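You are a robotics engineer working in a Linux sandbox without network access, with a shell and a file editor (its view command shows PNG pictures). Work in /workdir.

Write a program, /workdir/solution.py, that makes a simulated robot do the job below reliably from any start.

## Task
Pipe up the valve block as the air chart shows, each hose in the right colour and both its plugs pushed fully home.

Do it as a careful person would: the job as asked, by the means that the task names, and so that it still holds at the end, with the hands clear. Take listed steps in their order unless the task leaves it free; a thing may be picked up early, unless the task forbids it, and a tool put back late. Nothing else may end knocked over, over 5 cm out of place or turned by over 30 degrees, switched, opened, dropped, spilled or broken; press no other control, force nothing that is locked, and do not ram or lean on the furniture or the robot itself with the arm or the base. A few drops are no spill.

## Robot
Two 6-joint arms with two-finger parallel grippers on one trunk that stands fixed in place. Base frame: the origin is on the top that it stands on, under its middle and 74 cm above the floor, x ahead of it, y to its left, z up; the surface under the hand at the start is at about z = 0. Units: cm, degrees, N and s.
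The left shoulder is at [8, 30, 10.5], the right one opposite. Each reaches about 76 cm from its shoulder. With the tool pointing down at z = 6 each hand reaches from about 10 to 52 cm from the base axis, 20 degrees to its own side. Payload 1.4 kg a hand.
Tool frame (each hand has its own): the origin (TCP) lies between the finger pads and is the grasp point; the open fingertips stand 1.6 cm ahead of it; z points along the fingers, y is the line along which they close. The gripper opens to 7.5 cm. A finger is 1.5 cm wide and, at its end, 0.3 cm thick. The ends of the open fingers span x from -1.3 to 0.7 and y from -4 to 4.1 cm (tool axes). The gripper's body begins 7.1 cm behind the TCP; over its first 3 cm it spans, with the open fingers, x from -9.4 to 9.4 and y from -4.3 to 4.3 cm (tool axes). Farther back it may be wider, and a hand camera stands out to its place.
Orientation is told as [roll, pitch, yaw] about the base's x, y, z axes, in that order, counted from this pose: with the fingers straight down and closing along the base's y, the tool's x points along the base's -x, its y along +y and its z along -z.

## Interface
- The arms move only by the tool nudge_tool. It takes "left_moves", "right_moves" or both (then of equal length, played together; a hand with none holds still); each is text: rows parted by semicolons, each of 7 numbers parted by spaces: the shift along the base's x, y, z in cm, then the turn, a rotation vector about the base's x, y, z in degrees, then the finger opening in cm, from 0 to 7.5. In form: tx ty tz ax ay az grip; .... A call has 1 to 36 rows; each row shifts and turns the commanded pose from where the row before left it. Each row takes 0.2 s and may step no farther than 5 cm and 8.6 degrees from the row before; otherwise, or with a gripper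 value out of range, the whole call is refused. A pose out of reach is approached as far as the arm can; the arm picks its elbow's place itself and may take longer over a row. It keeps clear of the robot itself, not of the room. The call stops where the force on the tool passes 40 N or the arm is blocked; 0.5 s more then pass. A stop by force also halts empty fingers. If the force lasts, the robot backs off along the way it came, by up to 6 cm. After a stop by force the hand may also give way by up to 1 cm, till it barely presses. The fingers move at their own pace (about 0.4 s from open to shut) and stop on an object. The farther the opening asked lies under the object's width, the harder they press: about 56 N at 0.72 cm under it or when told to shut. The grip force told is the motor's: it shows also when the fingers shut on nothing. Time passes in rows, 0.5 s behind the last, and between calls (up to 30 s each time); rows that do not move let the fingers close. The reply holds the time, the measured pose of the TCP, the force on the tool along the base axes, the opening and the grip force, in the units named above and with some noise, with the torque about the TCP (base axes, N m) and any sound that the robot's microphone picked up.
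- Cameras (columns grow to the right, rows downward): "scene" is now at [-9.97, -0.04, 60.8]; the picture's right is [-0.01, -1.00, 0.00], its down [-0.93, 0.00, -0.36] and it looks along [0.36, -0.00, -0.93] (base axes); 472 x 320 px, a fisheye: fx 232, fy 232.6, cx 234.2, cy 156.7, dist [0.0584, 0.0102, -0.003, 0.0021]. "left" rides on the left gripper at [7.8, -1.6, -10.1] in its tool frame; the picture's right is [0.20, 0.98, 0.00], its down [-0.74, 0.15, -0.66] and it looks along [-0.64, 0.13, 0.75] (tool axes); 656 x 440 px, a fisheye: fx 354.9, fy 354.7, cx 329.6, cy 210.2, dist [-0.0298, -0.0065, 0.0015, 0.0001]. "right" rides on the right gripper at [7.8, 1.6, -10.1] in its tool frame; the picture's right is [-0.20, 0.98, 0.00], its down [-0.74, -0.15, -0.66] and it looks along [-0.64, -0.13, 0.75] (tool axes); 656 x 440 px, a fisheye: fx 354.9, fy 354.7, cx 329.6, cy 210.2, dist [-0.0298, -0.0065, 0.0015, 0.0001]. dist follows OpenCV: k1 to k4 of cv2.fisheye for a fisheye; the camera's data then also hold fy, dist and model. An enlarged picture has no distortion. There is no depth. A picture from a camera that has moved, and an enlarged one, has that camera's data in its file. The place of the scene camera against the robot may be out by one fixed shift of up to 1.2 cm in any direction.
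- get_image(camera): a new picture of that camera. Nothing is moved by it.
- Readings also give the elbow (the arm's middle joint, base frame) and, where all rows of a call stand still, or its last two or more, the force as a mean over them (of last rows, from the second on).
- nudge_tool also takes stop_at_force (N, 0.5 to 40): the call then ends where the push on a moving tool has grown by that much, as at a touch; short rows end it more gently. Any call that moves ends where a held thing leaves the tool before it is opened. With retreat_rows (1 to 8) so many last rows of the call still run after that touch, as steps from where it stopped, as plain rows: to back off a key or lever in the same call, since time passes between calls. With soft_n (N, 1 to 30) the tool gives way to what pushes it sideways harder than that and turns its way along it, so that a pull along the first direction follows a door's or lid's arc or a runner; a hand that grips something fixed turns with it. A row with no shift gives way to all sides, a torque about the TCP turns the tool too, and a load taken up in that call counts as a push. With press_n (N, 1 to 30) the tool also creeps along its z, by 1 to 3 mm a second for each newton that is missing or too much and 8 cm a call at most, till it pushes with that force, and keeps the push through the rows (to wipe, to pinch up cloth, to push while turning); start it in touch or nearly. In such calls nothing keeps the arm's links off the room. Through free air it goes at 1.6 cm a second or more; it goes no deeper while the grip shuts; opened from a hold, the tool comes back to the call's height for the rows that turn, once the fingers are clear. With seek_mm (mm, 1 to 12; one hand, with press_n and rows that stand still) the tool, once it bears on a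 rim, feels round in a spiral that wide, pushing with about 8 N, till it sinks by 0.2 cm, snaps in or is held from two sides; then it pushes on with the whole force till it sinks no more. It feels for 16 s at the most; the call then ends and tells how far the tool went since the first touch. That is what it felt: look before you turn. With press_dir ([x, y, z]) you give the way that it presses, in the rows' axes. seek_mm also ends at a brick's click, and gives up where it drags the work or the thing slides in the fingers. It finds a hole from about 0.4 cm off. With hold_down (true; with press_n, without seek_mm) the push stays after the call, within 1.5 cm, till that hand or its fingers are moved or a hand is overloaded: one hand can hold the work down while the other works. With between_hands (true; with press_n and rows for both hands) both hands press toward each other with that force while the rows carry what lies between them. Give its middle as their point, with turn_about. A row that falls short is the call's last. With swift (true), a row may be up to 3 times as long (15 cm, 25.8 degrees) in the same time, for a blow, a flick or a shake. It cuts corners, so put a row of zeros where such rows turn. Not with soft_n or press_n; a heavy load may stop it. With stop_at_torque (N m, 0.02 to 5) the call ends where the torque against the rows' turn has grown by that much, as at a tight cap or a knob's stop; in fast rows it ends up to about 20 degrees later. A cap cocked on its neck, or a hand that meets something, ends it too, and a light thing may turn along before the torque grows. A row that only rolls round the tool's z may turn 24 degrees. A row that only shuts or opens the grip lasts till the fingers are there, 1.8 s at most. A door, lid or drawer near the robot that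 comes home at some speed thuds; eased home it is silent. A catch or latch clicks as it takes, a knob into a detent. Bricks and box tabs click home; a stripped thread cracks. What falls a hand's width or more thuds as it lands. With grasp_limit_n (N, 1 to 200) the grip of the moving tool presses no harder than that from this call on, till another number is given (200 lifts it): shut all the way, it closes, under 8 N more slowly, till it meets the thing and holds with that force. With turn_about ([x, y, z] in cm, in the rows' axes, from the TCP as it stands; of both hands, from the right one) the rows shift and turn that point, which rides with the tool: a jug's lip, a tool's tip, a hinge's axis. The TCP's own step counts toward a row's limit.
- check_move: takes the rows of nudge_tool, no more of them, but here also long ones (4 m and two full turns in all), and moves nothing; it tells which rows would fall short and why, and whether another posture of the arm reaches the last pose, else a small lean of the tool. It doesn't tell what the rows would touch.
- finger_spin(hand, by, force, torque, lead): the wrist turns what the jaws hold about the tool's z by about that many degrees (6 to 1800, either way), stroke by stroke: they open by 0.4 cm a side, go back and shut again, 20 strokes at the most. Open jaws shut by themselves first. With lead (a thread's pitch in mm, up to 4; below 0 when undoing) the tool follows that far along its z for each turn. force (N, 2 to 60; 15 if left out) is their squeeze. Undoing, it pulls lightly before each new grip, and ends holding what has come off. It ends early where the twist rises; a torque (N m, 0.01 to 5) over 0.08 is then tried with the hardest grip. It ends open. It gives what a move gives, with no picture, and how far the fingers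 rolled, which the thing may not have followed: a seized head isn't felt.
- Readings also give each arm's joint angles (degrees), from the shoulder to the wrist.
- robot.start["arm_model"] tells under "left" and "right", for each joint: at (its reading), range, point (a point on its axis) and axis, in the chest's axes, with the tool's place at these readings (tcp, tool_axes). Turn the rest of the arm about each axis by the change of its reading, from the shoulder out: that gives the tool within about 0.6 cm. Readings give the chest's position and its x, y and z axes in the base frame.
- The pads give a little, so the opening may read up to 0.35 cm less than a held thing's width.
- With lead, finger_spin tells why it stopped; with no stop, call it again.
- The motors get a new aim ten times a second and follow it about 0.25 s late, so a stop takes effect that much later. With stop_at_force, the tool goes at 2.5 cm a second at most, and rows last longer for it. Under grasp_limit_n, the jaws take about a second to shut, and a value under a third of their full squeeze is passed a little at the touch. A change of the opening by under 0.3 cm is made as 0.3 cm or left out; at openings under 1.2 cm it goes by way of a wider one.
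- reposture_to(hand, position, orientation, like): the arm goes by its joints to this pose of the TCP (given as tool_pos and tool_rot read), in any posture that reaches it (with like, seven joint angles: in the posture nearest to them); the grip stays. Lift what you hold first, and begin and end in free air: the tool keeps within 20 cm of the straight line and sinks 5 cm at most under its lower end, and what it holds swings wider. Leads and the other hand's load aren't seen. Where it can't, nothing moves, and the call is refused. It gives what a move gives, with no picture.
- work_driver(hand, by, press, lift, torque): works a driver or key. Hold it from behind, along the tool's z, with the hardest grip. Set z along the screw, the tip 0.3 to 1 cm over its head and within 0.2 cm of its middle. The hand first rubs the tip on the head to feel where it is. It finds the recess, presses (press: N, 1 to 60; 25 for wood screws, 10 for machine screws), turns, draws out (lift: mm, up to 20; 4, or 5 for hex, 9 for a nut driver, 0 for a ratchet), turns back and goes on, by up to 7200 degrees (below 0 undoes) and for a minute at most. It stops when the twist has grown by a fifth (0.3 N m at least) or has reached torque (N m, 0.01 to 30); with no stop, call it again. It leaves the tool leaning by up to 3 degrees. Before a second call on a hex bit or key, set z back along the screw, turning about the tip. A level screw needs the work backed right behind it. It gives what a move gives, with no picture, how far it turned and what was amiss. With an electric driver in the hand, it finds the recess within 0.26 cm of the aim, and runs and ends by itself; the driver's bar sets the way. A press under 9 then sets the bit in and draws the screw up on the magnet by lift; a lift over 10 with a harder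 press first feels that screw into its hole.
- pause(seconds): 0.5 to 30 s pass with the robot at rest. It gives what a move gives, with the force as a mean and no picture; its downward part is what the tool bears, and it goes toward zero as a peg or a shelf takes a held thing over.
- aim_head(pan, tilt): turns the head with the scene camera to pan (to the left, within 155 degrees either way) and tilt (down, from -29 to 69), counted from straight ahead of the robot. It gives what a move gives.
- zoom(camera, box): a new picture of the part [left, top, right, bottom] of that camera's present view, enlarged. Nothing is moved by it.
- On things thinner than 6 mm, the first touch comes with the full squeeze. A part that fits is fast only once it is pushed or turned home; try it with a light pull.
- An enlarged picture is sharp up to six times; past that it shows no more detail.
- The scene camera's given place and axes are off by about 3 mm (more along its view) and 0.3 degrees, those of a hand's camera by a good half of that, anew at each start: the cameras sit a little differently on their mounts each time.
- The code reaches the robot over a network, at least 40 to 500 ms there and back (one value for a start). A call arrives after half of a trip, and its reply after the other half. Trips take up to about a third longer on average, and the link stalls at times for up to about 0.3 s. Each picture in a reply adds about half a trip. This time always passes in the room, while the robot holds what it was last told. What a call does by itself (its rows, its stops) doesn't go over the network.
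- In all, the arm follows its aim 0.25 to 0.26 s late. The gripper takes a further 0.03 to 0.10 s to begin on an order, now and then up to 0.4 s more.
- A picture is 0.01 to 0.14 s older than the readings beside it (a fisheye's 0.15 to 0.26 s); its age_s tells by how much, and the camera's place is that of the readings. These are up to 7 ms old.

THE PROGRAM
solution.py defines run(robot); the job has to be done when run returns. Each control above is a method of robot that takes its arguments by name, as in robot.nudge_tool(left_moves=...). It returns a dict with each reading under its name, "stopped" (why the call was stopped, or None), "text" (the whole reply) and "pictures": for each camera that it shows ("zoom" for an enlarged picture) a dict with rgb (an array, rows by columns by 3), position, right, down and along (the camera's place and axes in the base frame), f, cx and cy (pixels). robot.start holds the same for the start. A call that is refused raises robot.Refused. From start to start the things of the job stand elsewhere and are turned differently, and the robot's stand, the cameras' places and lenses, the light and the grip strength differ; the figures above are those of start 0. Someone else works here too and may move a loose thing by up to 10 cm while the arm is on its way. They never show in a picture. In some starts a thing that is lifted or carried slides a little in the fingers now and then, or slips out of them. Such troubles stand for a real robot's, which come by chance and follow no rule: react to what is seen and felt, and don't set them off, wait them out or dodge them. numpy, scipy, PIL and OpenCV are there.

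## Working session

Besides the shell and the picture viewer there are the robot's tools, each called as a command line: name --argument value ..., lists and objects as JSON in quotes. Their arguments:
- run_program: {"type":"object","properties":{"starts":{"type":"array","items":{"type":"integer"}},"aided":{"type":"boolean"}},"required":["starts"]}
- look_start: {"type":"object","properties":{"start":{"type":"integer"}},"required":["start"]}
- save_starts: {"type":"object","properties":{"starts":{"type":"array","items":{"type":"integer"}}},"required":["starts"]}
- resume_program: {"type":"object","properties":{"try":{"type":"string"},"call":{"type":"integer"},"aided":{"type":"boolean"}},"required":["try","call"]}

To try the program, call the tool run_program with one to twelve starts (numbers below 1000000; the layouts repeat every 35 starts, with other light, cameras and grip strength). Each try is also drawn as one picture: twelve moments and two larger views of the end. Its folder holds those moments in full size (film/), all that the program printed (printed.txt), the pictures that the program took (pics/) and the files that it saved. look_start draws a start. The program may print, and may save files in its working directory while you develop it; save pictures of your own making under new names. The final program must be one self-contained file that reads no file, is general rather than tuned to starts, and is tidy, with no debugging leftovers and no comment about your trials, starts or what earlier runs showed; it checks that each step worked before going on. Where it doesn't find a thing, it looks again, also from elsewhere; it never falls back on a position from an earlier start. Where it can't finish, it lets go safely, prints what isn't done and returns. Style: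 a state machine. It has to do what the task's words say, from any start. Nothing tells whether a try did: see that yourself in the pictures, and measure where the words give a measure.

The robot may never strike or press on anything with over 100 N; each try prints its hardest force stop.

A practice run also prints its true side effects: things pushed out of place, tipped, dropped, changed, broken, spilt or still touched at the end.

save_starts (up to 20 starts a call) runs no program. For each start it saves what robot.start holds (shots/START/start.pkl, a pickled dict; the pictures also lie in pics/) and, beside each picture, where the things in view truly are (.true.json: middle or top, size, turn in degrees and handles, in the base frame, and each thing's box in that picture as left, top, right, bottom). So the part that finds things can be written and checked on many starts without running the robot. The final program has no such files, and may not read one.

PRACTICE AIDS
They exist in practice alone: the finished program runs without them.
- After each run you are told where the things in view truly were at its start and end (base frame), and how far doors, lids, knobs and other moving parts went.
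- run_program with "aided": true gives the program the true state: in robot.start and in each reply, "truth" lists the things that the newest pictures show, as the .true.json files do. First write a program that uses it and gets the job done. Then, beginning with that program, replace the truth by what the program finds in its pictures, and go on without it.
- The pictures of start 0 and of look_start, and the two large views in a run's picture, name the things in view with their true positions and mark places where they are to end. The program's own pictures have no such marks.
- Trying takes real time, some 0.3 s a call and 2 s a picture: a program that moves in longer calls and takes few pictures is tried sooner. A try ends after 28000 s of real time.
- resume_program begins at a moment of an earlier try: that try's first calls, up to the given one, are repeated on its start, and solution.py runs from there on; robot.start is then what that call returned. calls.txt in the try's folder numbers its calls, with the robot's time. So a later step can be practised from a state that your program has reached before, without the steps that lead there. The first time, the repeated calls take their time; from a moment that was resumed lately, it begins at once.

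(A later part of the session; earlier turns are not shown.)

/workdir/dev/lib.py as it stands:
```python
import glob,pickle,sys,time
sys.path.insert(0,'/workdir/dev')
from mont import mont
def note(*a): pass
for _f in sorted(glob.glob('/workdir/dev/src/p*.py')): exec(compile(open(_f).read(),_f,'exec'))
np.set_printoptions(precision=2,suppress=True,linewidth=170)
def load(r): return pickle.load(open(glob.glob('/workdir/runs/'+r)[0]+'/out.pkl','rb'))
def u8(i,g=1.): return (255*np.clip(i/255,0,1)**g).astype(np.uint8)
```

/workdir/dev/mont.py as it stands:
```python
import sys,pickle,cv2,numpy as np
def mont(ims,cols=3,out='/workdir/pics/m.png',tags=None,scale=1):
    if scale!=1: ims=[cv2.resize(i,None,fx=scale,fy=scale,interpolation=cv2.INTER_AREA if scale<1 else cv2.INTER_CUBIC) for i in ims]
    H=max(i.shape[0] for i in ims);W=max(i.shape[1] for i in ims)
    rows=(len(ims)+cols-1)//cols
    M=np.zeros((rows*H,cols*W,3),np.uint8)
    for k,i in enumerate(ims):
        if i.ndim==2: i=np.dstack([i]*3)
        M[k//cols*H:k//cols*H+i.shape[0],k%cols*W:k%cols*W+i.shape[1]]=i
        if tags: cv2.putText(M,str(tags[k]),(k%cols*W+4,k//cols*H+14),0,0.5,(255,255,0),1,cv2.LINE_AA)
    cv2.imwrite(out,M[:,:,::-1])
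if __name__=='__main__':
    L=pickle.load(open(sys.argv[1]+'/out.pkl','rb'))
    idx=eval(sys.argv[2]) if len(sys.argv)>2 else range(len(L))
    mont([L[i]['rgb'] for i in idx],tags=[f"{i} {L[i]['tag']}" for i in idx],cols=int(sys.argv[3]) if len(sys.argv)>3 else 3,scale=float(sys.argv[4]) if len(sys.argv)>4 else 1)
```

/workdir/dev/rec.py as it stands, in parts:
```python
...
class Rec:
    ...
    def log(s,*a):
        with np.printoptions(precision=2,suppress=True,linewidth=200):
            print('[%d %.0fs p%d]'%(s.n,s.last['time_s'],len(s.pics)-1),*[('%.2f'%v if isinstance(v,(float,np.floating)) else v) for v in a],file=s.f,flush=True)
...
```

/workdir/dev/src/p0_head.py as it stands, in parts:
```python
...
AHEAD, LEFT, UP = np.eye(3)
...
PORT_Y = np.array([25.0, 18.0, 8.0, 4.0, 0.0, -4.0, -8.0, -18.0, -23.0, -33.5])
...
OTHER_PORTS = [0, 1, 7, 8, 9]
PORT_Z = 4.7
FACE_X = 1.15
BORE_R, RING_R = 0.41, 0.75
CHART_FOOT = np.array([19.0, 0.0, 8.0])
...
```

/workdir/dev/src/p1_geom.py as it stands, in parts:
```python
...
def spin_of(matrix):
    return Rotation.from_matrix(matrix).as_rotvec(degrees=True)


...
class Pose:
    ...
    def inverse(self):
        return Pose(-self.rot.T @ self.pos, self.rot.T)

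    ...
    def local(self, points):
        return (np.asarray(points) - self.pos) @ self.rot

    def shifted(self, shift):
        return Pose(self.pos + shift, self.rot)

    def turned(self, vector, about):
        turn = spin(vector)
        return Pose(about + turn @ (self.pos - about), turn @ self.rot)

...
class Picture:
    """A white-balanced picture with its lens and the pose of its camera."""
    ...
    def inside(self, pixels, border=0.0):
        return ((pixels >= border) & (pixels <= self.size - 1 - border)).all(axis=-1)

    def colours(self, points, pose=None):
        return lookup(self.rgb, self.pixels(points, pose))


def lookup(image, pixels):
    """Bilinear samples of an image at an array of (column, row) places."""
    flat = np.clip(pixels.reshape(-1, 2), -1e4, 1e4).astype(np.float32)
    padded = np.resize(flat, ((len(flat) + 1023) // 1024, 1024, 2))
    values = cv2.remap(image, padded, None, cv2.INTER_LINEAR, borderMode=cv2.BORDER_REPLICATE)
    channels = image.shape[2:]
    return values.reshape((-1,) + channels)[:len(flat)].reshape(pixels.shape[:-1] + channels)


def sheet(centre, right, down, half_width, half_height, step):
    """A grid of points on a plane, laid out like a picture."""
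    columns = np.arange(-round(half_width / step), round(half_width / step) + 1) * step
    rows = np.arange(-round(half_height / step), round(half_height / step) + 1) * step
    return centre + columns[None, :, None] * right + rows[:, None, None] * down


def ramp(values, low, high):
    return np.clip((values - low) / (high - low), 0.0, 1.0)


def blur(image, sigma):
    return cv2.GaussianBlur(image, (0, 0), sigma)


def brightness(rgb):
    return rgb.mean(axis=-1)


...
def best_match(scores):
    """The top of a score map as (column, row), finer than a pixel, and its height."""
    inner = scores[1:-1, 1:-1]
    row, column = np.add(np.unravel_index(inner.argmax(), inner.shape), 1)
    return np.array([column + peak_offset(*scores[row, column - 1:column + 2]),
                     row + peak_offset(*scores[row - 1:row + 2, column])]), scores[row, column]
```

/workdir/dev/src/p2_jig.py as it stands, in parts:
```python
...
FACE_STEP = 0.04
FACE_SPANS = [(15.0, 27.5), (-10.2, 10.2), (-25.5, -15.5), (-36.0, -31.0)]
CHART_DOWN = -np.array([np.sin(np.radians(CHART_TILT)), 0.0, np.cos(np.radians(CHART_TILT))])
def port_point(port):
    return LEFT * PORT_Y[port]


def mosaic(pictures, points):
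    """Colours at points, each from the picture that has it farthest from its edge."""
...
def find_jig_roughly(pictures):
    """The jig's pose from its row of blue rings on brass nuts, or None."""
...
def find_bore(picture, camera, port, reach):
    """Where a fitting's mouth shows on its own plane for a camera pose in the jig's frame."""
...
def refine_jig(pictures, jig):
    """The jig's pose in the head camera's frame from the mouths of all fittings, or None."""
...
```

```bash
cd /workdir; sed -i 's/^PORT_Z = 4.7/PORT_Z = 4.8/' dev/src/p0_head.py; cat >> dev/src/p2_jig.py <<'EOF'

@dataclass
class Landmark:
    """A patch of lettering on an upright plane of the jig, as the head camera saw it."""
    centre: np.ndarray
    down: np.ndarray
    step: float
    patch: np.ndarray

    def scores(self, picture, camera, reach):
        half_height, half_width = (np.array(self.patch.shape) // 2 + round(reach / self.step)) * self.step
        if not picture.inside(picture.pixels(self.centre, camera), 8):
            return None
        view = picture.colours(sheet(self.centre, -LEFT, self.down, half_width, half_height, self.step), camera)
        return cv2.matchTemplate(blur(brightness(view), 1.0), self.patch, cv2.TM_CCOEFF_NORMED)

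    def find(self, picture, camera, reach):
        scores = self.scores(picture, camera, reach)
        if scores is None:
            return self.centre, 0.0
        place, score = best_match(scores)
        shift = (place - (np.array(scores.shape[::-1]) - 1) / 2) * self.step
        return self.centre - shift[0] * LEFT + shift[1] * self.down, score


def pick_landmarks(pictures, jig, points, down, step, half, spacing):
    grey = blur(brightness(mosaic(pictures, jig.place(points))), 0.6)
    mask = np.zeros(grey.shape, np.uint8)
    mask[half:-half, half:-half] = 1
    corners = cv2.goodFeaturesToTrack(grey, 40, 0.3, spacing / step, mask=mask, blockSize=2 * half - 3)
    return [Landmark(points[row, column], down, step,
                     grey[row - half:row + half + 1, column - half:column + half + 1])
            for column, row in ([] if corners is None else corners[:, 0].astype(int))]


def face_landmarks(pictures, jig):
    marks = []
    for low, high in FACE_SPANS:
        points = sheet(np.array([FACE_X, (low + high) / 2, 2.65]), -LEFT, -UP, (high - low) / 2, 1.3, FACE_STEP)
        marks += pick_landmarks(pictures, jig, points, -UP, FACE_STEP, 17, 1.0)
    return marks


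def chart_landmarks(picture, jig):
    points = sheet(CHART_FOOT - 7.0 * CHART_DOWN, -LEFT, CHART_DOWN, 20.5, 6.8, 0.1)
    return pick_landmarks([picture], jig, points, CHART_DOWN, 0.1, 20, 3.5)


def locate_camera(picture, guess, face_marks, chart_marks):
    """A hand camera's true pose in the jig's frame, or None if too little of the jig shows."""
    near = [mark for mark in face_marks if abs(mark.centre[1] - guess.pos[1]) < 19.0]
    ports = [port for port in range(len(PORT_Y)) if abs(PORT_Y[port] - guess.pos[1]) < 19.0]
    votes = [mark.scores(picture, guess, 2.6) for mark in near if abs(mark.centre[1] - guess.pos[1]) < 12.0]
    votes = [ramp(ndimage.maximum_filter(vote, 13), 0.55, 0.9) for vote in votes if vote is not None]
    if not votes:
        return None
    place, _ = best_match(blur(sum(votes), 3.0))
    shift = (place - (votes[0].shape[0] - 1) / 2) * FACE_STEP
    camera = guess.shifted(shift[0] * LEFT + shift[1] * UP)
    pivot = guess.place([0.0, 0.0, 14.0])

    def pose(v):
        return guess.turned(v[3:], pivot).shifted(v[:3])

    values = np.append(camera.pos - guess.pos, np.zeros(3))
    for face_reach, chart_reach in ((0.7, None), (0.5, 2.0), (0.2, 0.6)):
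        found = [(mark.centre, *mark.find(picture, camera, face_reach), 0.75) for mark in near]
        found += [(port_point(port), *find_bore(picture, camera, port, face_reach), 0.55) for port in ports]
        on_face = sum(score > needed for _, _, score, needed in found)
        if chart_reach:
            found += [(mark.centre, *mark.find(picture, camera, chart_reach), 0.75) for mark in chart_marks]
        if on_face < 3:
            return None
        points, seen = np.array([(point, seen) for point, seen, score, needed in found if score > needed]).swapaxes(0, 1)
        pixels = picture.pixels(seen, camera)

        def misfit(v):
            return np.concatenate([(picture.pixels(points, pose(v)) - pixels).ravel(), v[:3] / 4.0, v[3:] / 12.0])

        for scale in (3.0, 0.7):
            values = least_squares(misfit, values, loss="cauchy", f_scale=scale).x
        camera = pose(values)
    good = np.linalg.norm(picture.pixels(points, camera) - pixels, axis=1) < 1.2
    locate_camera.debug = (points, pixels, good, on_face)  # DEV
    if good[:on_face].sum() < 4 or np.ptp(points[:on_face][good[:on_face], 1]) < 3.5:
        return None
    return camera

EOF
cat > dev/t2.py <<'EOF'
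from lib import *
ims=[];D=[]
for s in (0,1,2,3,5,6,7,8,9,10,12,14):
    L=load(f'009_start{s}'); g=Picture(L[0]).gains; P=[Picture(p,g) for p in L[:8]]
    jig=refine_jig(P[4:7],find_jig_roughly(P[1:4]))
    fm=face_landmarks(P[4:7],jig); cm=chart_landmarks(P[7],jig)
    if s in(0,3,8):
        ims.append(u8(mosaic(P[7:8],jig.place(sheet(CHART_FOOT-14*CHART_DOWN,-LEFT,CHART_DOWN,25,17,0.1)))))
    wj=jig.shifted(UP*(PORT_Z-jig.pos[2]))
    for p in L:
        if p['tag'].startswith('port'):
            pic=Picture(p); guess=wj.inverse()@pic.pose; t=time.time()
            c=locate_camera(pic,guess,fm,cm)
            if c is None: print(s,p['tag'],'none'); continue
            pts,px,good,nf=locate_camera.debug
            D.append((s,p,jig,P[4].pose.pos,pts,px,nf,c,guess))
            if s in(0,3): print(s,p['tag'],len(fm),len(cm),nf,good[:nf].sum(),len(pts)-nf,good[nf:].sum(),c.pos-guess.pos,spin_of(c.rot@guess.rot.T),'%.2fs'%(time.time()-t))
            if s==3 and len(ims)<5:
                im=u8(pic.rgb).copy()
                for q,gd in zip(px,good): cv2.circle(im,tuple(q.astype(int)),3,(0,255,0) if gd else (255,0,0),-1)
                ims.append(im)
mont(ims)
pickle.dump([(s,p,jig.local(cp),pts,px,nf,c.pos,c.rot) for s,p,jig,cp,pts,px,nf,c,guess in D],open('/tmp/D.pkl','wb'))
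EOF
python3 dev/t2.py
```

```text
Traceback (most recent call last):
  File "/workdir/dev/t2.py", line 6, in <module>
    fm=face_landmarks(P[4:7],jig); cm=chart_landmarks(P[7],jig)
  File "/workdir/dev/src/p2_jig.py", line 125, in face_landmarks
    marks += pick_landmarks(pictures, jig, points, -UP, FACE_STEP, 17, 1.0)
             ~~~~~~~~~~~~~~^^^^^^^^^^^^^^^^^^^^^^^^^^^^^^^^^^^^^^^^^^^^^^^^
  File "/workdir/dev/src/p2_jig.py", line 112, in pick_landmarks
    grey = blur(brightness(mosaic(pictures, jig.place(points))), 0.6)
                           ~~~~~~^^^^^^^^^^^^^^^^^^^^^^^^^^^^^
  File "/workdir/dev/src/p2_jig.py", line 21, in mosaic
    colours[better], best[better] = lookup(picture.rgb, pixels[better]), depth[better]
                                    ~~~~~~^^^^^^^^^^^^^^^^^^^^^^^^^^^^^
  File "/workdir/dev/src/p1_geom.py", line 166, in lookup
    values = cv2.remap(image, padded, None, cv2.INTER_LINEAR, borderMode=cv2.BORDER_REPLICATE)
cv2.error: OpenCV(4.12.0) /io/opencv/modules/imgproc/src/imgwarp.cpp:1703: error: (-215:Assertion failed) !_map1.empty() in function 'remap'
```

View /workdir/pics/m.png

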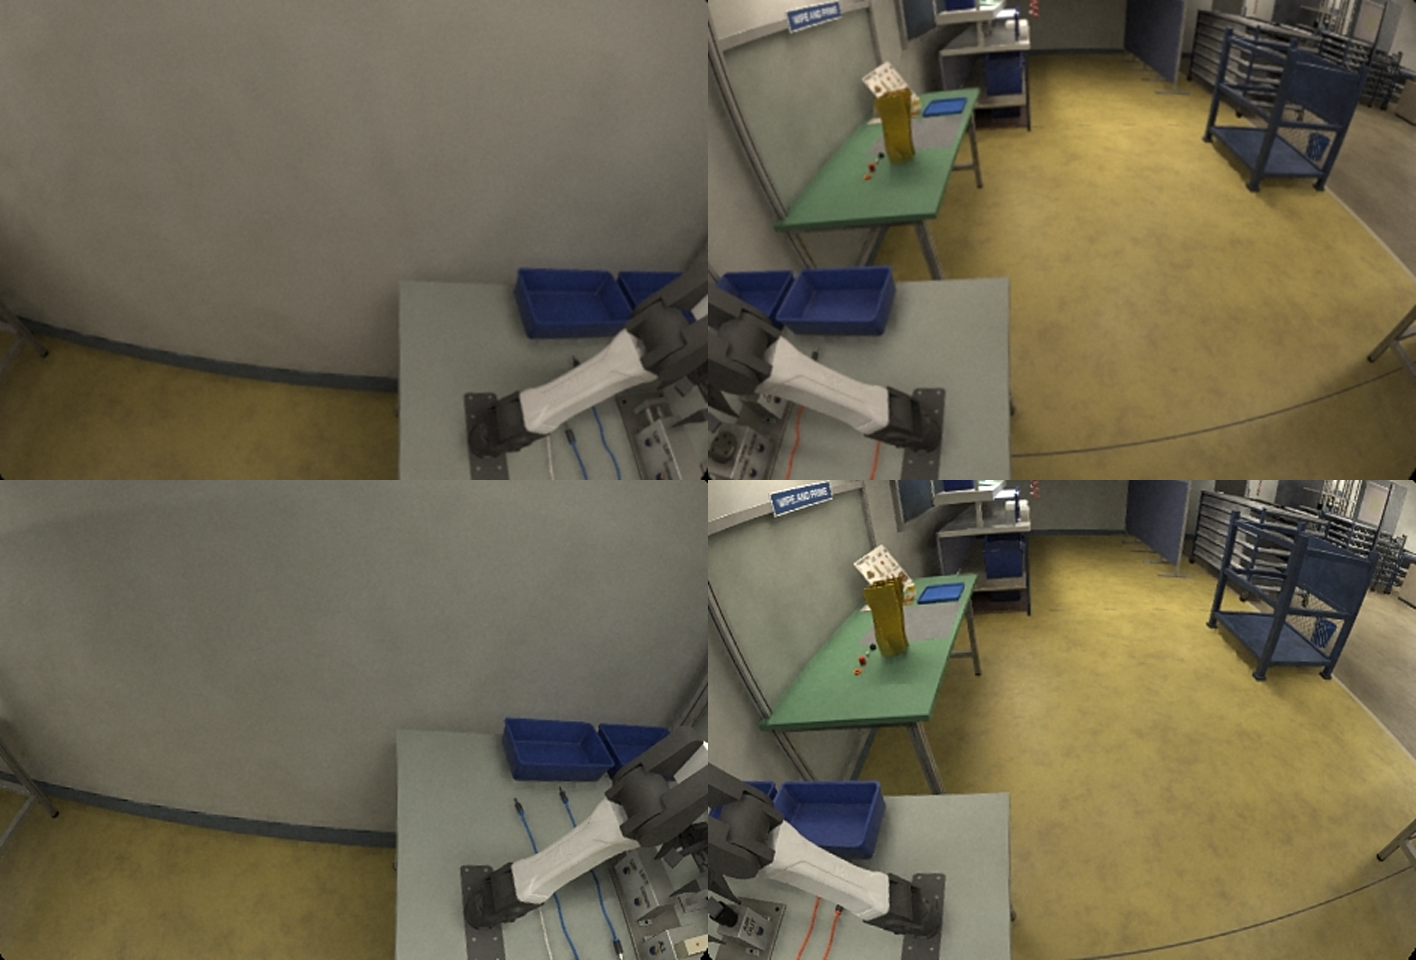

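```bash
cd /workdir; sed -i 's|((len(flat) + 1023) // 1024, 1024, 2)|(len(flat) // 1024 + 1, 1024, 2)|' dev/src/p1_geom.py; python3 dev/t2.py
```

```text
0 port 0 18 19 4 4 0 0 [5.54 1.7  6.8 ] [-1.93 25.64 -3.86] 0.11s
0 port 2 18 19 12 9 0 0 [0.89 1.7  0.47] [-1.28  1.09 -5.01] 0.19s
0 port 4 18 19 8 5 0 0 [-0.53 -0.05  1.98] [-0.01  3.87  0.53] 0.17s
0 port 9 18 19 7 4 1 1 [ 1.53 -1.87  3.77] [ 2.94 10.56  3.74] 0.13s
0 port 7 none
0 port 5 18 19 9 5 0 0 [-0.32  0.79  1.91] [ 2.34  3.77 -2.  ] 0.19s
1 port 0 none
1 port 7 none
2 port 0 none
2 port 5 none
3 port 0 none
3 port 2 19 16 11 6 1 1 [2.64 1.16 1.49] [ 2.23  9.1  -3.4 ] 0.17s
3 port 4 none
3 port 9 none
3 port 7 none
3 port 5 19 16 8 5 0 0 [ 2.72 -3.01 -0.75] [-0.98 -0.45 10.82] 0.16s
5 port 0 none
5 port 4 none
5 port 5 none
6 port 0 none
6 port 7 none
7 port 0 none
7 port 7 none
8 port 0 none
8 port 7 none
9 port 0 none
9 port 9 none
10 port 0 none
10 port 9 none
12 port 0 none
12 port 4 none
12 port 7 none
14 port 0 none
14 port 9 none
14 port 7 none
```

View /workdir/pics/m.png

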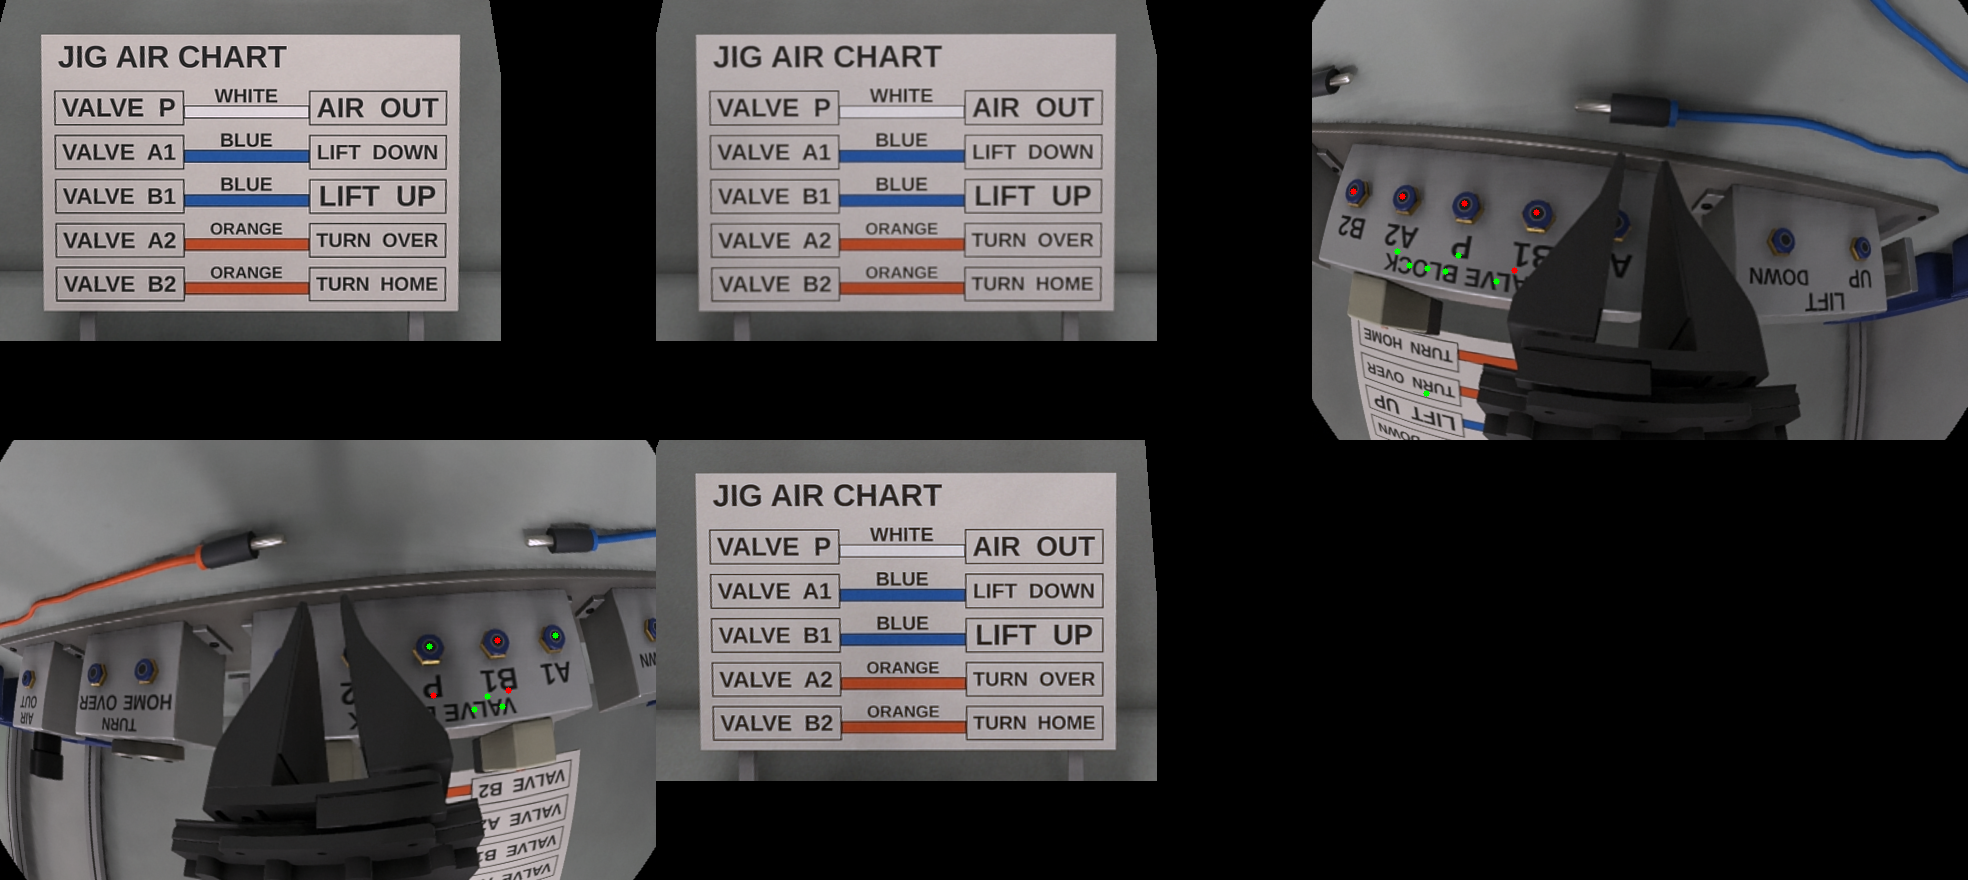

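```bash
cd /workdir; cat > dev/t3.py <<'EOF'
from lib import *
import lib
D=pickle.load(open('/tmp/D.pkl','rb'))
for fx in (0.8,1.0,1.2,1.4,1.6,1.8):
    tot=[];ang=[]
    for s,p,cp,pts,px,nf,cpos,crot in D:
        pts=pts[:nf].copy(); px=px[:nf]; m=pts[:,0]>0.5
        if (~m).sum()<3 or m.sum()<4: continue
        pts[m]=cp+(pts[m]-cp)*((fx-cp[0])/(pts[m,0]-cp[0]))[:,None]
        pic=Picture(p); c=Pose(cpos,crot)
        f=least_squares(lambda v:(pic.pixels(pts,c.turned(v[3:],c.pos).shifted(v[:3]))-px).ravel(),np.zeros(6),loss='soft_l1',f_scale=.5)
        tot.append(f.cost); ang.append(spin_of(c.turned(f.x[3:],c.pos).rot@pic.pose.rot.T))
    print(fx,len(tot),np.median(tot),np.mean(ang,0),np.std(ang,0))
EOF
python3 dev/t3.py
```

```text
0.8 23 2.4771411018372866 [-0.07 -0.58  0.67] [1.84 2.39 1.42]
1.0 23 1.4935480646712909 [-0.06  2.87  0.47] [1.61 2.39 2.27]
1.2 23 7.027302011395749 [-0.05  6.71  0.27] [1.56 3.26 3.62]
1.4 23 12.07628685745716 [ 0.01 10.95  0.19] [1.63 3.86 4.84]
1.6 23 16.473540462907913 [ 0.08 15.6   0.14] [1.9  4.27 5.83]
1.8 23 20.232892735799886 [ 0.11 20.63  0.11] [2.33 4.64 6.56]
```

```bash
cd /workdir; sed -i 's/^FACE_X = 1.15/FACE_X = 0.9/' dev/src/p0_head.py
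python3 - <<'EOF'
import re
s=open('dev/src/p2_jig.py').read()
old=s[s.index('def pick_landmarks'):s.index('def locate_camera')]
new='''def pick_landmarks(pictures, jig, points, down, step, half, spacing):
    """Patches of a plane whose pattern pins them down both ways."""
    grey = blur(brightness(mosaic(pictures, jig.place(points))), 0.6)
    contrast = np.sqrt(np.maximum(cv2.cornerMinEigenVal(np.log(grey + 10), 2 * half - 3), 0))
    free = np.zeros(grey.shape, np.uint8)
    free[half:-half, half:-half] = contrast[half:-half, half:-half] > 0.45 * contrast.max()
    marks = []
    while free.any():
        row, column = np.unravel_index((contrast * free).argmax(), grey.shape)
        patch = grey[row - half:row + half + 1, column - half:column + half + 1]
        marks.append(Landmark(points[row, column], down, step, patch))
        cv2.circle(free, (int(column), int(row)), round(spacing / step), 0, -1)
    return marks


def face_landmarks(pictures, jig):
    marks = []
    for low, high in FACE_SPANS:
        points = sheet(np.array([FACE_X, (low + high) / 2, 2.55]), -LEFT, -UP, (high - low) / 2, 1.45, FACE_STEP)
        marks += pick_landmarks(pictures, jig, points, -UP, FACE_STEP, 17, 0.9)
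    return marks


def chart_landmarks(picture, jig):
    points = sheet(CHART_FOOT - 7.5 * CHART_DOWN, -LEFT, CHART_DOWN, 20.5, 7.3, 0.1)
    return pick_landmarks([picture], jig, points, CHART_DOWN, 0.1, 17, 3.0)


'''
open('dev/src/p2_jig.py','w').write(s.replace(old,new))
EOF
python3 dev/t2.py | tail -30; sed -i 's/(0.8,1.0,1.2,1.4,1.6,1.8)/(.84,.87,.9,.93,.96)/' dev/t3.py; python3 dev/t3.py
cat > dev/t4.py <<'EOF'
import lib
from lib import *
D=pickle.load(open('/tmp/D.pkl','rb'))
S={}
for s in (0,3,8,9):
    L=load(f'009_start{s}'); g=Picture(L[0]).gains; P=[Picture(p,g) for p in L[:8]]
    S[s]=(P,refine_jig(P[4:7],find_jig_roughly(P[1:4])))
cam=S[0][1].local(S[0][0][0].pose.pos); foot=CHART_FOOT.copy()
for k in (0.94,0.97,1.0,1.03,1.06):
    lib.CHART_FOOT=cam+(foot-cam)*k; out=[]
    for s,p,cp,pts,px,nf,cpos,crot in D:
        if s in S and p['tag'] in('port 2','port 5'):
            cm=chart_landmarks(S[s][0][7],S[s][1]); pic=Picture(p)
            r=[(m.find(pic,Pose(cpos,crot),3.0),m.centre) for m in cm]
            r=[a[0]-c for a,c in r if a[1]>0.8]
            if r: out.append(np.r_[len(r),np.median(r,0)])
    print(k,lib.CHART_FOOT,np.mean(out,0),np.std(out,0))
EOF
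python3 dev/t4.py
```

```text
0 port 0 65 41 16 14 22 14 [-1.22  0.41 -0.49] [ 1.02 -3.16  0.74] 0.18s
0 port 2 65 41 43 41 15 8 [-1.43 -0.03 -0.57] [ 0.07 -3.89  0.91] 0.30s
0 port 4 65 41 26 25 9 5 [-1.46 -0.15 -0.68] [-0.19 -3.96  0.8 ] 0.29s
0 port 9 65 41 22 21 21 12 [-0.77  0.31  0.02] [ 1.52 -2.23 -1.38] 0.21s
0 port 7 65 41 33 29 17 7 [-1.02  0.61 -0.02] [ 1.68 -2.44 -1.4 ] 0.30s
0 port 5 65 41 27 26 11 6 [-1.02  0.85 -0.18] [ 1.87 -2.49 -1.88] 0.29s
3 port 0 70 33 15 13 18 11 [ 0.4  -0.22 -0.41] [1.11 1.66 0.4 ] 0.17s
3 port 2 70 33 43 37 13 10 [ 0.79  0.23 -0.68] [2.87 0.25 0.52] 0.29s
3 port 4 70 33 25 25 0 0 [ 1.19  0.26 -0.01] [3.37 2.57 0.33] 0.27s
3 port 9 70 33 22 20 22 13 [-0.15 -0.46 -0.04] [-2.1   1.18  2.3 ] 0.20s
3 port 7 70 33 36 35 17 11 [-0.02 -0.81 -0.3 ] [-3.55 -1.1   2.44] 0.30s
3 port 5 70 33 31 30 7 5 [ 0.11 -0.76 -0.67] [-3.82 -2.43  2.51] 0.29s
0.84 54 0.3659260684601542 [ 0.06 -0.02  0.42] [1.86 2.09 1.76]
0.87 54 0.8660564847738962 [0.06 0.53 0.42] [1.85 2.04 1.77]
0.9 54 1.8051079952939657 [0.06 1.07 0.42] [1.85 2.01 1.77]
0.93 54 2.953080552294997 [0.06 1.58 0.42] [1.85 2.   1.78]
0.96 54 4.037343380094835 [0.06 2.04 0.41] [1.84 2.   1.78]
0.94 [15.19 -0.32 11.02] [4.   0.   0.47 0.01] [2.06 0.04 1.49 0.1 ]
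0.97 [17.1  -0.16  9.51] [11.12 -0.7   0.31 -1.92] [3.44 0.03 0.79 0.08]
1.0 [19.  0.  8.] [10.88 -0.02  0.   -0.06] [3.22 0.02 0.04 0.05]
1.03 [20.9   0.16  6.49] [10.    0.42 -0.3   1.16] [3.16 0.5  0.72 1.39]
1.06 [22.81  0.32  4.98] [ 2.38 -0.42 -0.4  -1.16] [1.41 0.02 1.26 0.06]
```

```bash
cd /workdir; ls -la . dev dev/src runs | head -120; cat dev/src/p0_head.py dev/src/p1_geom.py
```

```text
.:
total 52
drwxr-xr-x  7 agent agent  4096 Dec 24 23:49 .
drwxr-xr-x 22 root  root   4096 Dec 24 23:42 ..
drwxr-xr-x  3 agent agent  4096 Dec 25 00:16 dev
drwxr-xr-x  2 agent agent  4096 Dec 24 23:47 pics
drwxr-xr-x 25 agent agent  4096 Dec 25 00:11 runs
drwxr-xr-x 22 agent agent  4096 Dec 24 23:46 shots
-rw-r--r--  1 agent agent 22815 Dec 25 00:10 solution.py
drwxr-xr-x  3 agent agent  4096 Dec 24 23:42 start0

dev:
total 92
drwxr-xr-x 3 agent agent 4096 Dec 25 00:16 .
drwxr-xr-x 7 agent agent 4096 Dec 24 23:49 ..
-rw-r--r-- 1 agent agent 1073 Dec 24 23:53 a1.py
-rw-r--r-- 1 agent agent  900 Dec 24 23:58 a2.py
-rw-r--r-- 1 agent agent 1180 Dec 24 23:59 a3.py
-rw-r--r-- 1 agent agent 1626 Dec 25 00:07 a4.py
-rw-r--r-- 1 agent agent 2203 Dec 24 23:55 base.py
-rw-r--r-- 1 agent agent 1107 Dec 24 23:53 cam.py
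-rw-r--r-- 1 agent agent  939 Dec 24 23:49 e1.py
-rw-r--r-- 1 agent agent  804 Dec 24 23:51 e2.py
-rw-r--r-- 1 agent agent 1252 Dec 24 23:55 e3.py
-rw-r--r-- 1 agent agent 1297 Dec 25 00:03 e4.py
-rw-r--r-- 1 agent agent  134 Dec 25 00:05 e5.py
-rw-r--r-- 1 agent agent 2150 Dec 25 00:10 e6.py
-rw-r--r-- 1 agent agent  416 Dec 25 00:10 lib.py
-rw-r--r-- 1 agent agent  976 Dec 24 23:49 mont.py
-rw-r--r-- 1 agent agent 1757 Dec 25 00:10 rec.py
drwxr-xr-x 2 agent agent 4096 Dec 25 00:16 src
-rw-r--r-- 1 agent agent  282 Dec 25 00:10 t1.py
-rw-r--r-- 1 agent agent 1307 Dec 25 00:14 t2.py
-rw-r--r-- 1 agent agent  669 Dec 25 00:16 t3.py
-rw-r--r-- 1 agent agent  774 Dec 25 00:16 t4.py
-rw-r--r-- 1 agent agent  530 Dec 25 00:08 t_ik.py

dev/src:
total 40
drwxr-xr-x 2 agent agent 4096 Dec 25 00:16 .
drwxr-xr-x 3 agent agent 4096 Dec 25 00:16 ..
-rw-r--r-- 1 agent agent 1384 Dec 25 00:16 p0_head.py
-rw-r--r-- 1 agent agent 8139 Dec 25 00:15 p1_geom.py
-rw-r--r-- 1 agent agent 8442 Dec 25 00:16 p2_jig.py
-rw-r--r-- 1 agent agent 5439 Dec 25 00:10 p4_rig.py

runs:
total 100
drwxr-xr-x 25 agent agent 4096 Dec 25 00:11 .
drwxr-xr-x  7 agent agent 4096 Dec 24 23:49 ..
drwxr-xr-x  3 agent agent 4096 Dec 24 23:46 002_start1
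drwxr-xr-x  4 agent agent 4096 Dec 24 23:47 003_start0
drwxr-xr-x  4 agent agent 4096 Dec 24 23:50 004_start0
drwxr-xr-x  4 agent agent 4096 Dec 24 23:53 005_start0
drwxr-xr-x  4 agent agent 4096 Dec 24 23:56 006_start0
drwxr-xr-x  4 agent agent 4096 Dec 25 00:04 007_start0
drwxr-xr-x  4 agent agent 4096 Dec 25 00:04 007_start2
drwxr-xr-x  4 agent agent 4096 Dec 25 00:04 007_start3
drwxr-xr-x  4 agent agent 4096 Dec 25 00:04 007_start4
drwxr-xr-x  4 agent agent 4096 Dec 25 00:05 008_start10
drwxr-xr-x  4 agent agent 4096 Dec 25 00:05 008_start3
drwxr-xr-x  4 agent agent 4096 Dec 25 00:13 009_start0
drwxr-xr-x  4 agent agent 4096 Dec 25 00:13 009_start1
drwxr-xr-x  4 agent agent 4096 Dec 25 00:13 009_start10
drwxr-xr-x  4 agent agent 4096 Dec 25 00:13 009_start12
drwxr-xr-x  4 agent agent 4096 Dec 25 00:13 009_start14
drwxr-xr-x  4 agent agent 4096 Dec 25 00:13 009_start2
drwxr-xr-x  4 agent agent 4096 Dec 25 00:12 009_start3
drwxr-xr-x  4 agent agent 4096 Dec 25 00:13 009_start5
drwxr-xr-x  4 agent agent 4096 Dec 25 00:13 009_start6
drwxr-xr-x  4 agent agent 4096 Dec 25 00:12 009_start7
drwxr-xr-x  4 agent agent 4096 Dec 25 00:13 009_start8
drwxr-xr-x  4 agent agent 4096 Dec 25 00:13 009_start9
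"""Pipe up the valve block as the air chart shows.

The head camera finds the fittings, reads the chart and maps the hoses. Each plug is then
taken by its body, lined up with its fitting in the hand camera, pushed home and tugged.
Lengths are in cm, angles in degrees, forces in N.
"""
import itertools
from dataclasses import dataclass, field

import cv2
import numpy as np
from scipy import ndimage
from scipy.optimize import least_squares, linear_sum_assignment
from scipy.spatial.transform import Rotation

AHEAD, LEFT, UP = np.eye(3)

# The robot.
SIDES = {"left": 1, "right": -1}
ARM_BASE = {"left": np.array([6.0, 30.0, 0.0]), "right": np.array([6.0, -30.0, 0.0])}
TOOL_DOWN = np.diag([-1.0, 1.0, -1.0])
JOINT_LIMITS = np.array([[-148, 173], [-88, 118], [2, 175], [-88, 88], [2, 178], [-118, 118]])
LEAN = 28.0
TRAVEL_Z = 19.0

# The jig, in its own frame: origin in the mouth of the middle fitting, x into the block.
PORT_Y = np.array([25.0, 18.0, 8.0, 4.0, 0.0, -4.0, -8.0, -18.0, -23.0, -33.5])
VALVE_PORTS = [2, 3, 4, 5, 6]
OTHER_PORTS = [0, 1, 7, 8, 9]
PORT_Z = 4.8
FACE_X = 0.9
BORE_R, RING_R = 0.41, 0.75
CHART_FOOT = np.array([19.0, 0.0, 8.0])
CHART_TILT = 20.0

# The plug, measured back from its tip.
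PLUG_LENGTH, BODY_FRONT, BODY_REAR, COLLAR_FRONT = 4.5, 1.6, 4.05, 4.2
STEM_R, BODY_R, COLLAR_R, HOSE_R = 0.3, 0.7, 0.63, 0.25
COLOURS = ("blue", "orange", "white")


# ---------------------------------------------------------------- geometry

def unit(v):
    v = np.asarray(v, float)
    return v / np.maximum(np.linalg.norm(v, axis=-1, keepdims=True), 1e-12)


def heading(angle):
    a = np.radians(angle)
    return np.stack([np.cos(a), np.sin(a), np.zeros_like(a)], axis=-1)


def bearing(v):
    return np.degrees(np.arctan2(v[..., 1], v[..., 0]))


def wrap(angle):
    return (angle + 180.0) % 360.0 - 180.0


def spin(vector):
    return Rotation.from_rotvec(vector, degrees=True).as_matrix()


def spin_of(matrix):
    return Rotation.from_matrix(matrix).as_rotvec(degrees=True)


def turn_onto(a, b):
    """The smallest rotation vector that turns direction a onto direction b."""
    axis = np.cross(a, b)
    return unit(axis) * np.degrees(np.arctan2(np.linalg.norm(axis), a @ b))


@dataclass
class Pose:
    pos: np.ndarray
    rot: np.ndarray

    def __matmul__(self, other):
        return Pose(self.place(other.pos), self.rot @ other.rot)

    def inverse(self):
        return Pose(-self.rot.T @ self.pos, self.rot.T)

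    def place(self, points):
        return np.asarray(points) @ self.rot.T + self.pos

    def local(self, points):
        return (np.asarray(points) - self.pos) @ self.rot

    def shifted(self, shift):
        return Pose(self.pos + shift, self.rot)

    def turned(self, vector, about):
        turn = spin(vector)
        return Pose(about + turn @ (self.pos - about), turn @ self.rot)

    def toward(self, other, share):
        turn = spin(share * spin_of(other.rot @ self.rot.T))
        return Pose(self.pos + share * (other.pos - self.pos), turn @ self.rot)


def tool_axes(yaw, lean=LEAN, roll=0.0):
    """Fingers down and leaning toward `yaw`, then rolled about that heading."""
    return spin(UP * yaw) @ spin(AHEAD * roll) @ spin(-LEFT * lean) @ TOOL_DOWN


def tool_angles(rot):
    """The yaw, lean and roll that tool_axes takes."""
    yaw, roll, pitch = Rotation.from_matrix(rot @ TOOL_DOWN).as_euler("ZXY", degrees=True)
    return np.array([yaw, -pitch, roll])


def arm_posture(side, pose):
    """Joint angles for a tool pose and the place of the wrist's first joint, or None."""
    upper, fore = 26.4, 25.2
    wrist = pose.place([-4.4, 0.0, -16.63])
    azimuth = bearing(wrist - ARM_BASE[side])
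    out, across = heading(azimuth), heading(azimuth + 90.0)
    fingers = pose.rot[:, 2]
    link = unit(fingers - (fingers @ across) * across)
    knuckle = wrist - 7.36 * link
    reach, height = (knuckle - ARM_BASE[side]) @ out - 2.0, knuckle[2] - 10.5
    span = np.hypot(reach, height)
    if not 8.0 < span < upper + fore - 0.5:
        return None
    shoulder = np.degrees(np.arctan2(reach, height)
                          - np.arccos((upper**2 + span**2 - fore**2) / (2 * upper * span)))
    elbow = 193.75 - np.degrees(np.arccos((upper**2 + fore**2 - span**2) / (2 * upper * fore)))
    pitch = wrap(np.degrees(np.arctan2(link @ out, link[2])) - shoulder - elbow)
    swing = 90.0 + SIDES[side] * np.degrees(np.arcsin(fingers @ across))
    roll = SIDES[side] * turn_onto(np.cross(across, link), pose.rot[:, 0]) @ -fingers
    return np.array([-SIDES[side] * azimuth, shoulder, elbow, pitch, swing, roll]), knuckle


def joint_margin(side, pose):
    posture = arm_posture(side, pose)
    if posture is None:
        return -90.0
    return min((posture[0] - JOINT_LIMITS[:, 0]).min(), (JOINT_LIMITS[:, 1] - posture[0]).min())


# ---------------------------------------------------------------- pictures

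class Picture:
    """A white-balanced picture with its lens and the pose of its camera."""

    def __init__(self, data, gains=None):
        rgb = np.asarray(data["rgb"], np.float32)
        self.gains = self.grey_gains(rgb) if gains is None else gains
        self.rgb = rgb * self.gains
        u, _, v = np.linalg.svd(np.array([data["right"], data["down"], data["along"]]).T)
        self.pose = Pose(np.array(data["position"], float), u @ v)
        self.focal = np.array([data["f"], data.get("fy", data["f"])], float)
        self.centre = np.array([data["cx"], data["cy"]], float)
        self.dist = data["dist"] if data.get("model") == "fisheye" else None
        self.size = np.array(rgb.shape[1::-1])

    @staticmethod
    def grey_gains(rgb):
        pixels = cv2.blur(rgb, (5, 5))[::4, ::4].reshape(-1, 3) + 1.0
        level = pixels.mean(axis=1)
        pixels = pixels[(level > np.percentile(level, 45)) & (level < 245)]
        tint = np.median(pixels / pixels.mean(axis=1, keepdims=True), axis=0)
        return (1.0 / tint).astype(np.float32)

    def bent(self, angle):
        square = angle * angle
        k = self.dist
        return 1 + square * (k[0] + square * (k[1] + square * (k[2] + square * k[3])))

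    def pixels(self, points, pose=None):
        q = (pose or self.pose).local(points)
        if self.dist is None:
            scale = 1.0 / np.maximum(q[..., 2], 1e-3)
        else:
            radius = np.maximum(np.hypot(q[..., 0], q[..., 1]), 1e-9)
            angle = np.arctan2(radius, q[..., 2])
            scale = angle * self.bent(angle) / radius
        return q[..., :2] * scale[..., None] * self.focal + self.centre

    def rays(self, pixels):
        xy = (np.asarray(pixels, float) - self.centre) / self.focal
        depth = np.ones(xy.shape[:-1])
        if self.dist is not None:
            radius = np.maximum(np.linalg.norm(xy, axis=-1), 1e-9)
            angle = radius
            for _ in range(8):
                angle = radius / self.bent(angle)
            depth = radius / np.tan(angle)
        return unit(np.concatenate([xy, depth[..., None]], axis=-1)) @ self.pose.rot.T

    def inside(self, pixels, border=0.0):
        return ((pixels >= border) & (pixels <= self.size - 1 - border)).all(axis=-1)

    def colours(self, points, pose=None):
        return lookup(self.rgb, self.pixels(points, pose))


def lookup(image, pixels):
    """Bilinear samples of an image at an array of (column, row) places."""
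    flat = np.clip(pixels.reshape(-1, 2), -1e4, 1e4).astype(np.float32)
    padded = np.resize(flat, (len(flat) // 1024 + 1, 1024, 2))
    values = cv2.remap(image, padded, None, cv2.INTER_LINEAR, borderMode=cv2.BORDER_REPLICATE)
    channels = image.shape[2:]
    return values.reshape((-1,) + channels)[:len(flat)].reshape(pixels.shape[:-1] + channels)


def sheet(centre, right, down, half_width, half_height, step):
    """A grid of points on a plane, laid out like a picture."""
    columns = np.arange(-round(half_width / step), round(half_width / step) + 1) * step
    rows = np.arange(-round(half_height / step), round(half_height / step) + 1) * step
    return centre + columns[None, :, None] * right + rows[:, None, None] * down


def ramp(values, low, high):
    return np.clip((values - low) / (high - low), 0.0, 1.0)


def blur(image, sigma):
    return cv2.GaussianBlur(image, (0, 0), sigma)


def brightness(rgb):
    return rgb.mean(axis=-1)


def ring_blue(rgb):
    red, green, blue = np.moveaxis(rgb, -1, 0)
    return ramp((blue - np.maximum(red, green)) / (blue + 12), 0.1, 0.35)


def brass(rgb):
    red, green, blue = np.moveaxis(rgb, -1, 0)
    return (ramp((np.minimum(red, green) - blue) / (red + 12), 0.1, 0.3)
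            * ramp((red - green) / (red + 12), 0.5, 0.35))


def hose_blue(rgb):
    red, green, blue = np.moveaxis(rgb, -1, 0)
    return ramp((blue - red) / (blue + 12), 0.25, 0.55) * ramp((green - red) / (blue + 12), 0.1, 0.22)


def hose_orange(rgb):
    red, green, _ = np.moveaxis(rgb, -1, 0)
    return ramp((red - green) / (red + 12), 0.25, 0.45)


def peak_offset(before, peak, after):
    bend = np.minimum(before - 2 * peak + after, -1e-9)
    return np.clip(0.5 * (before - after) / bend, -0.5, 0.5)


def best_match(scores):
    """The top of a score map as (column, row), finer than a pixel, and its height."""
    inner = scores[1:-1, 1:-1]
    row, column = np.add(np.unravel_index(inner.argmax(), inner.shape), 1)
    return np.array([column + peak_offset(*scores[row, column - 1:column + 2]),
                     row + peak_offset(*scores[row - 1:row + 2, column])]), scores[row, column]
```

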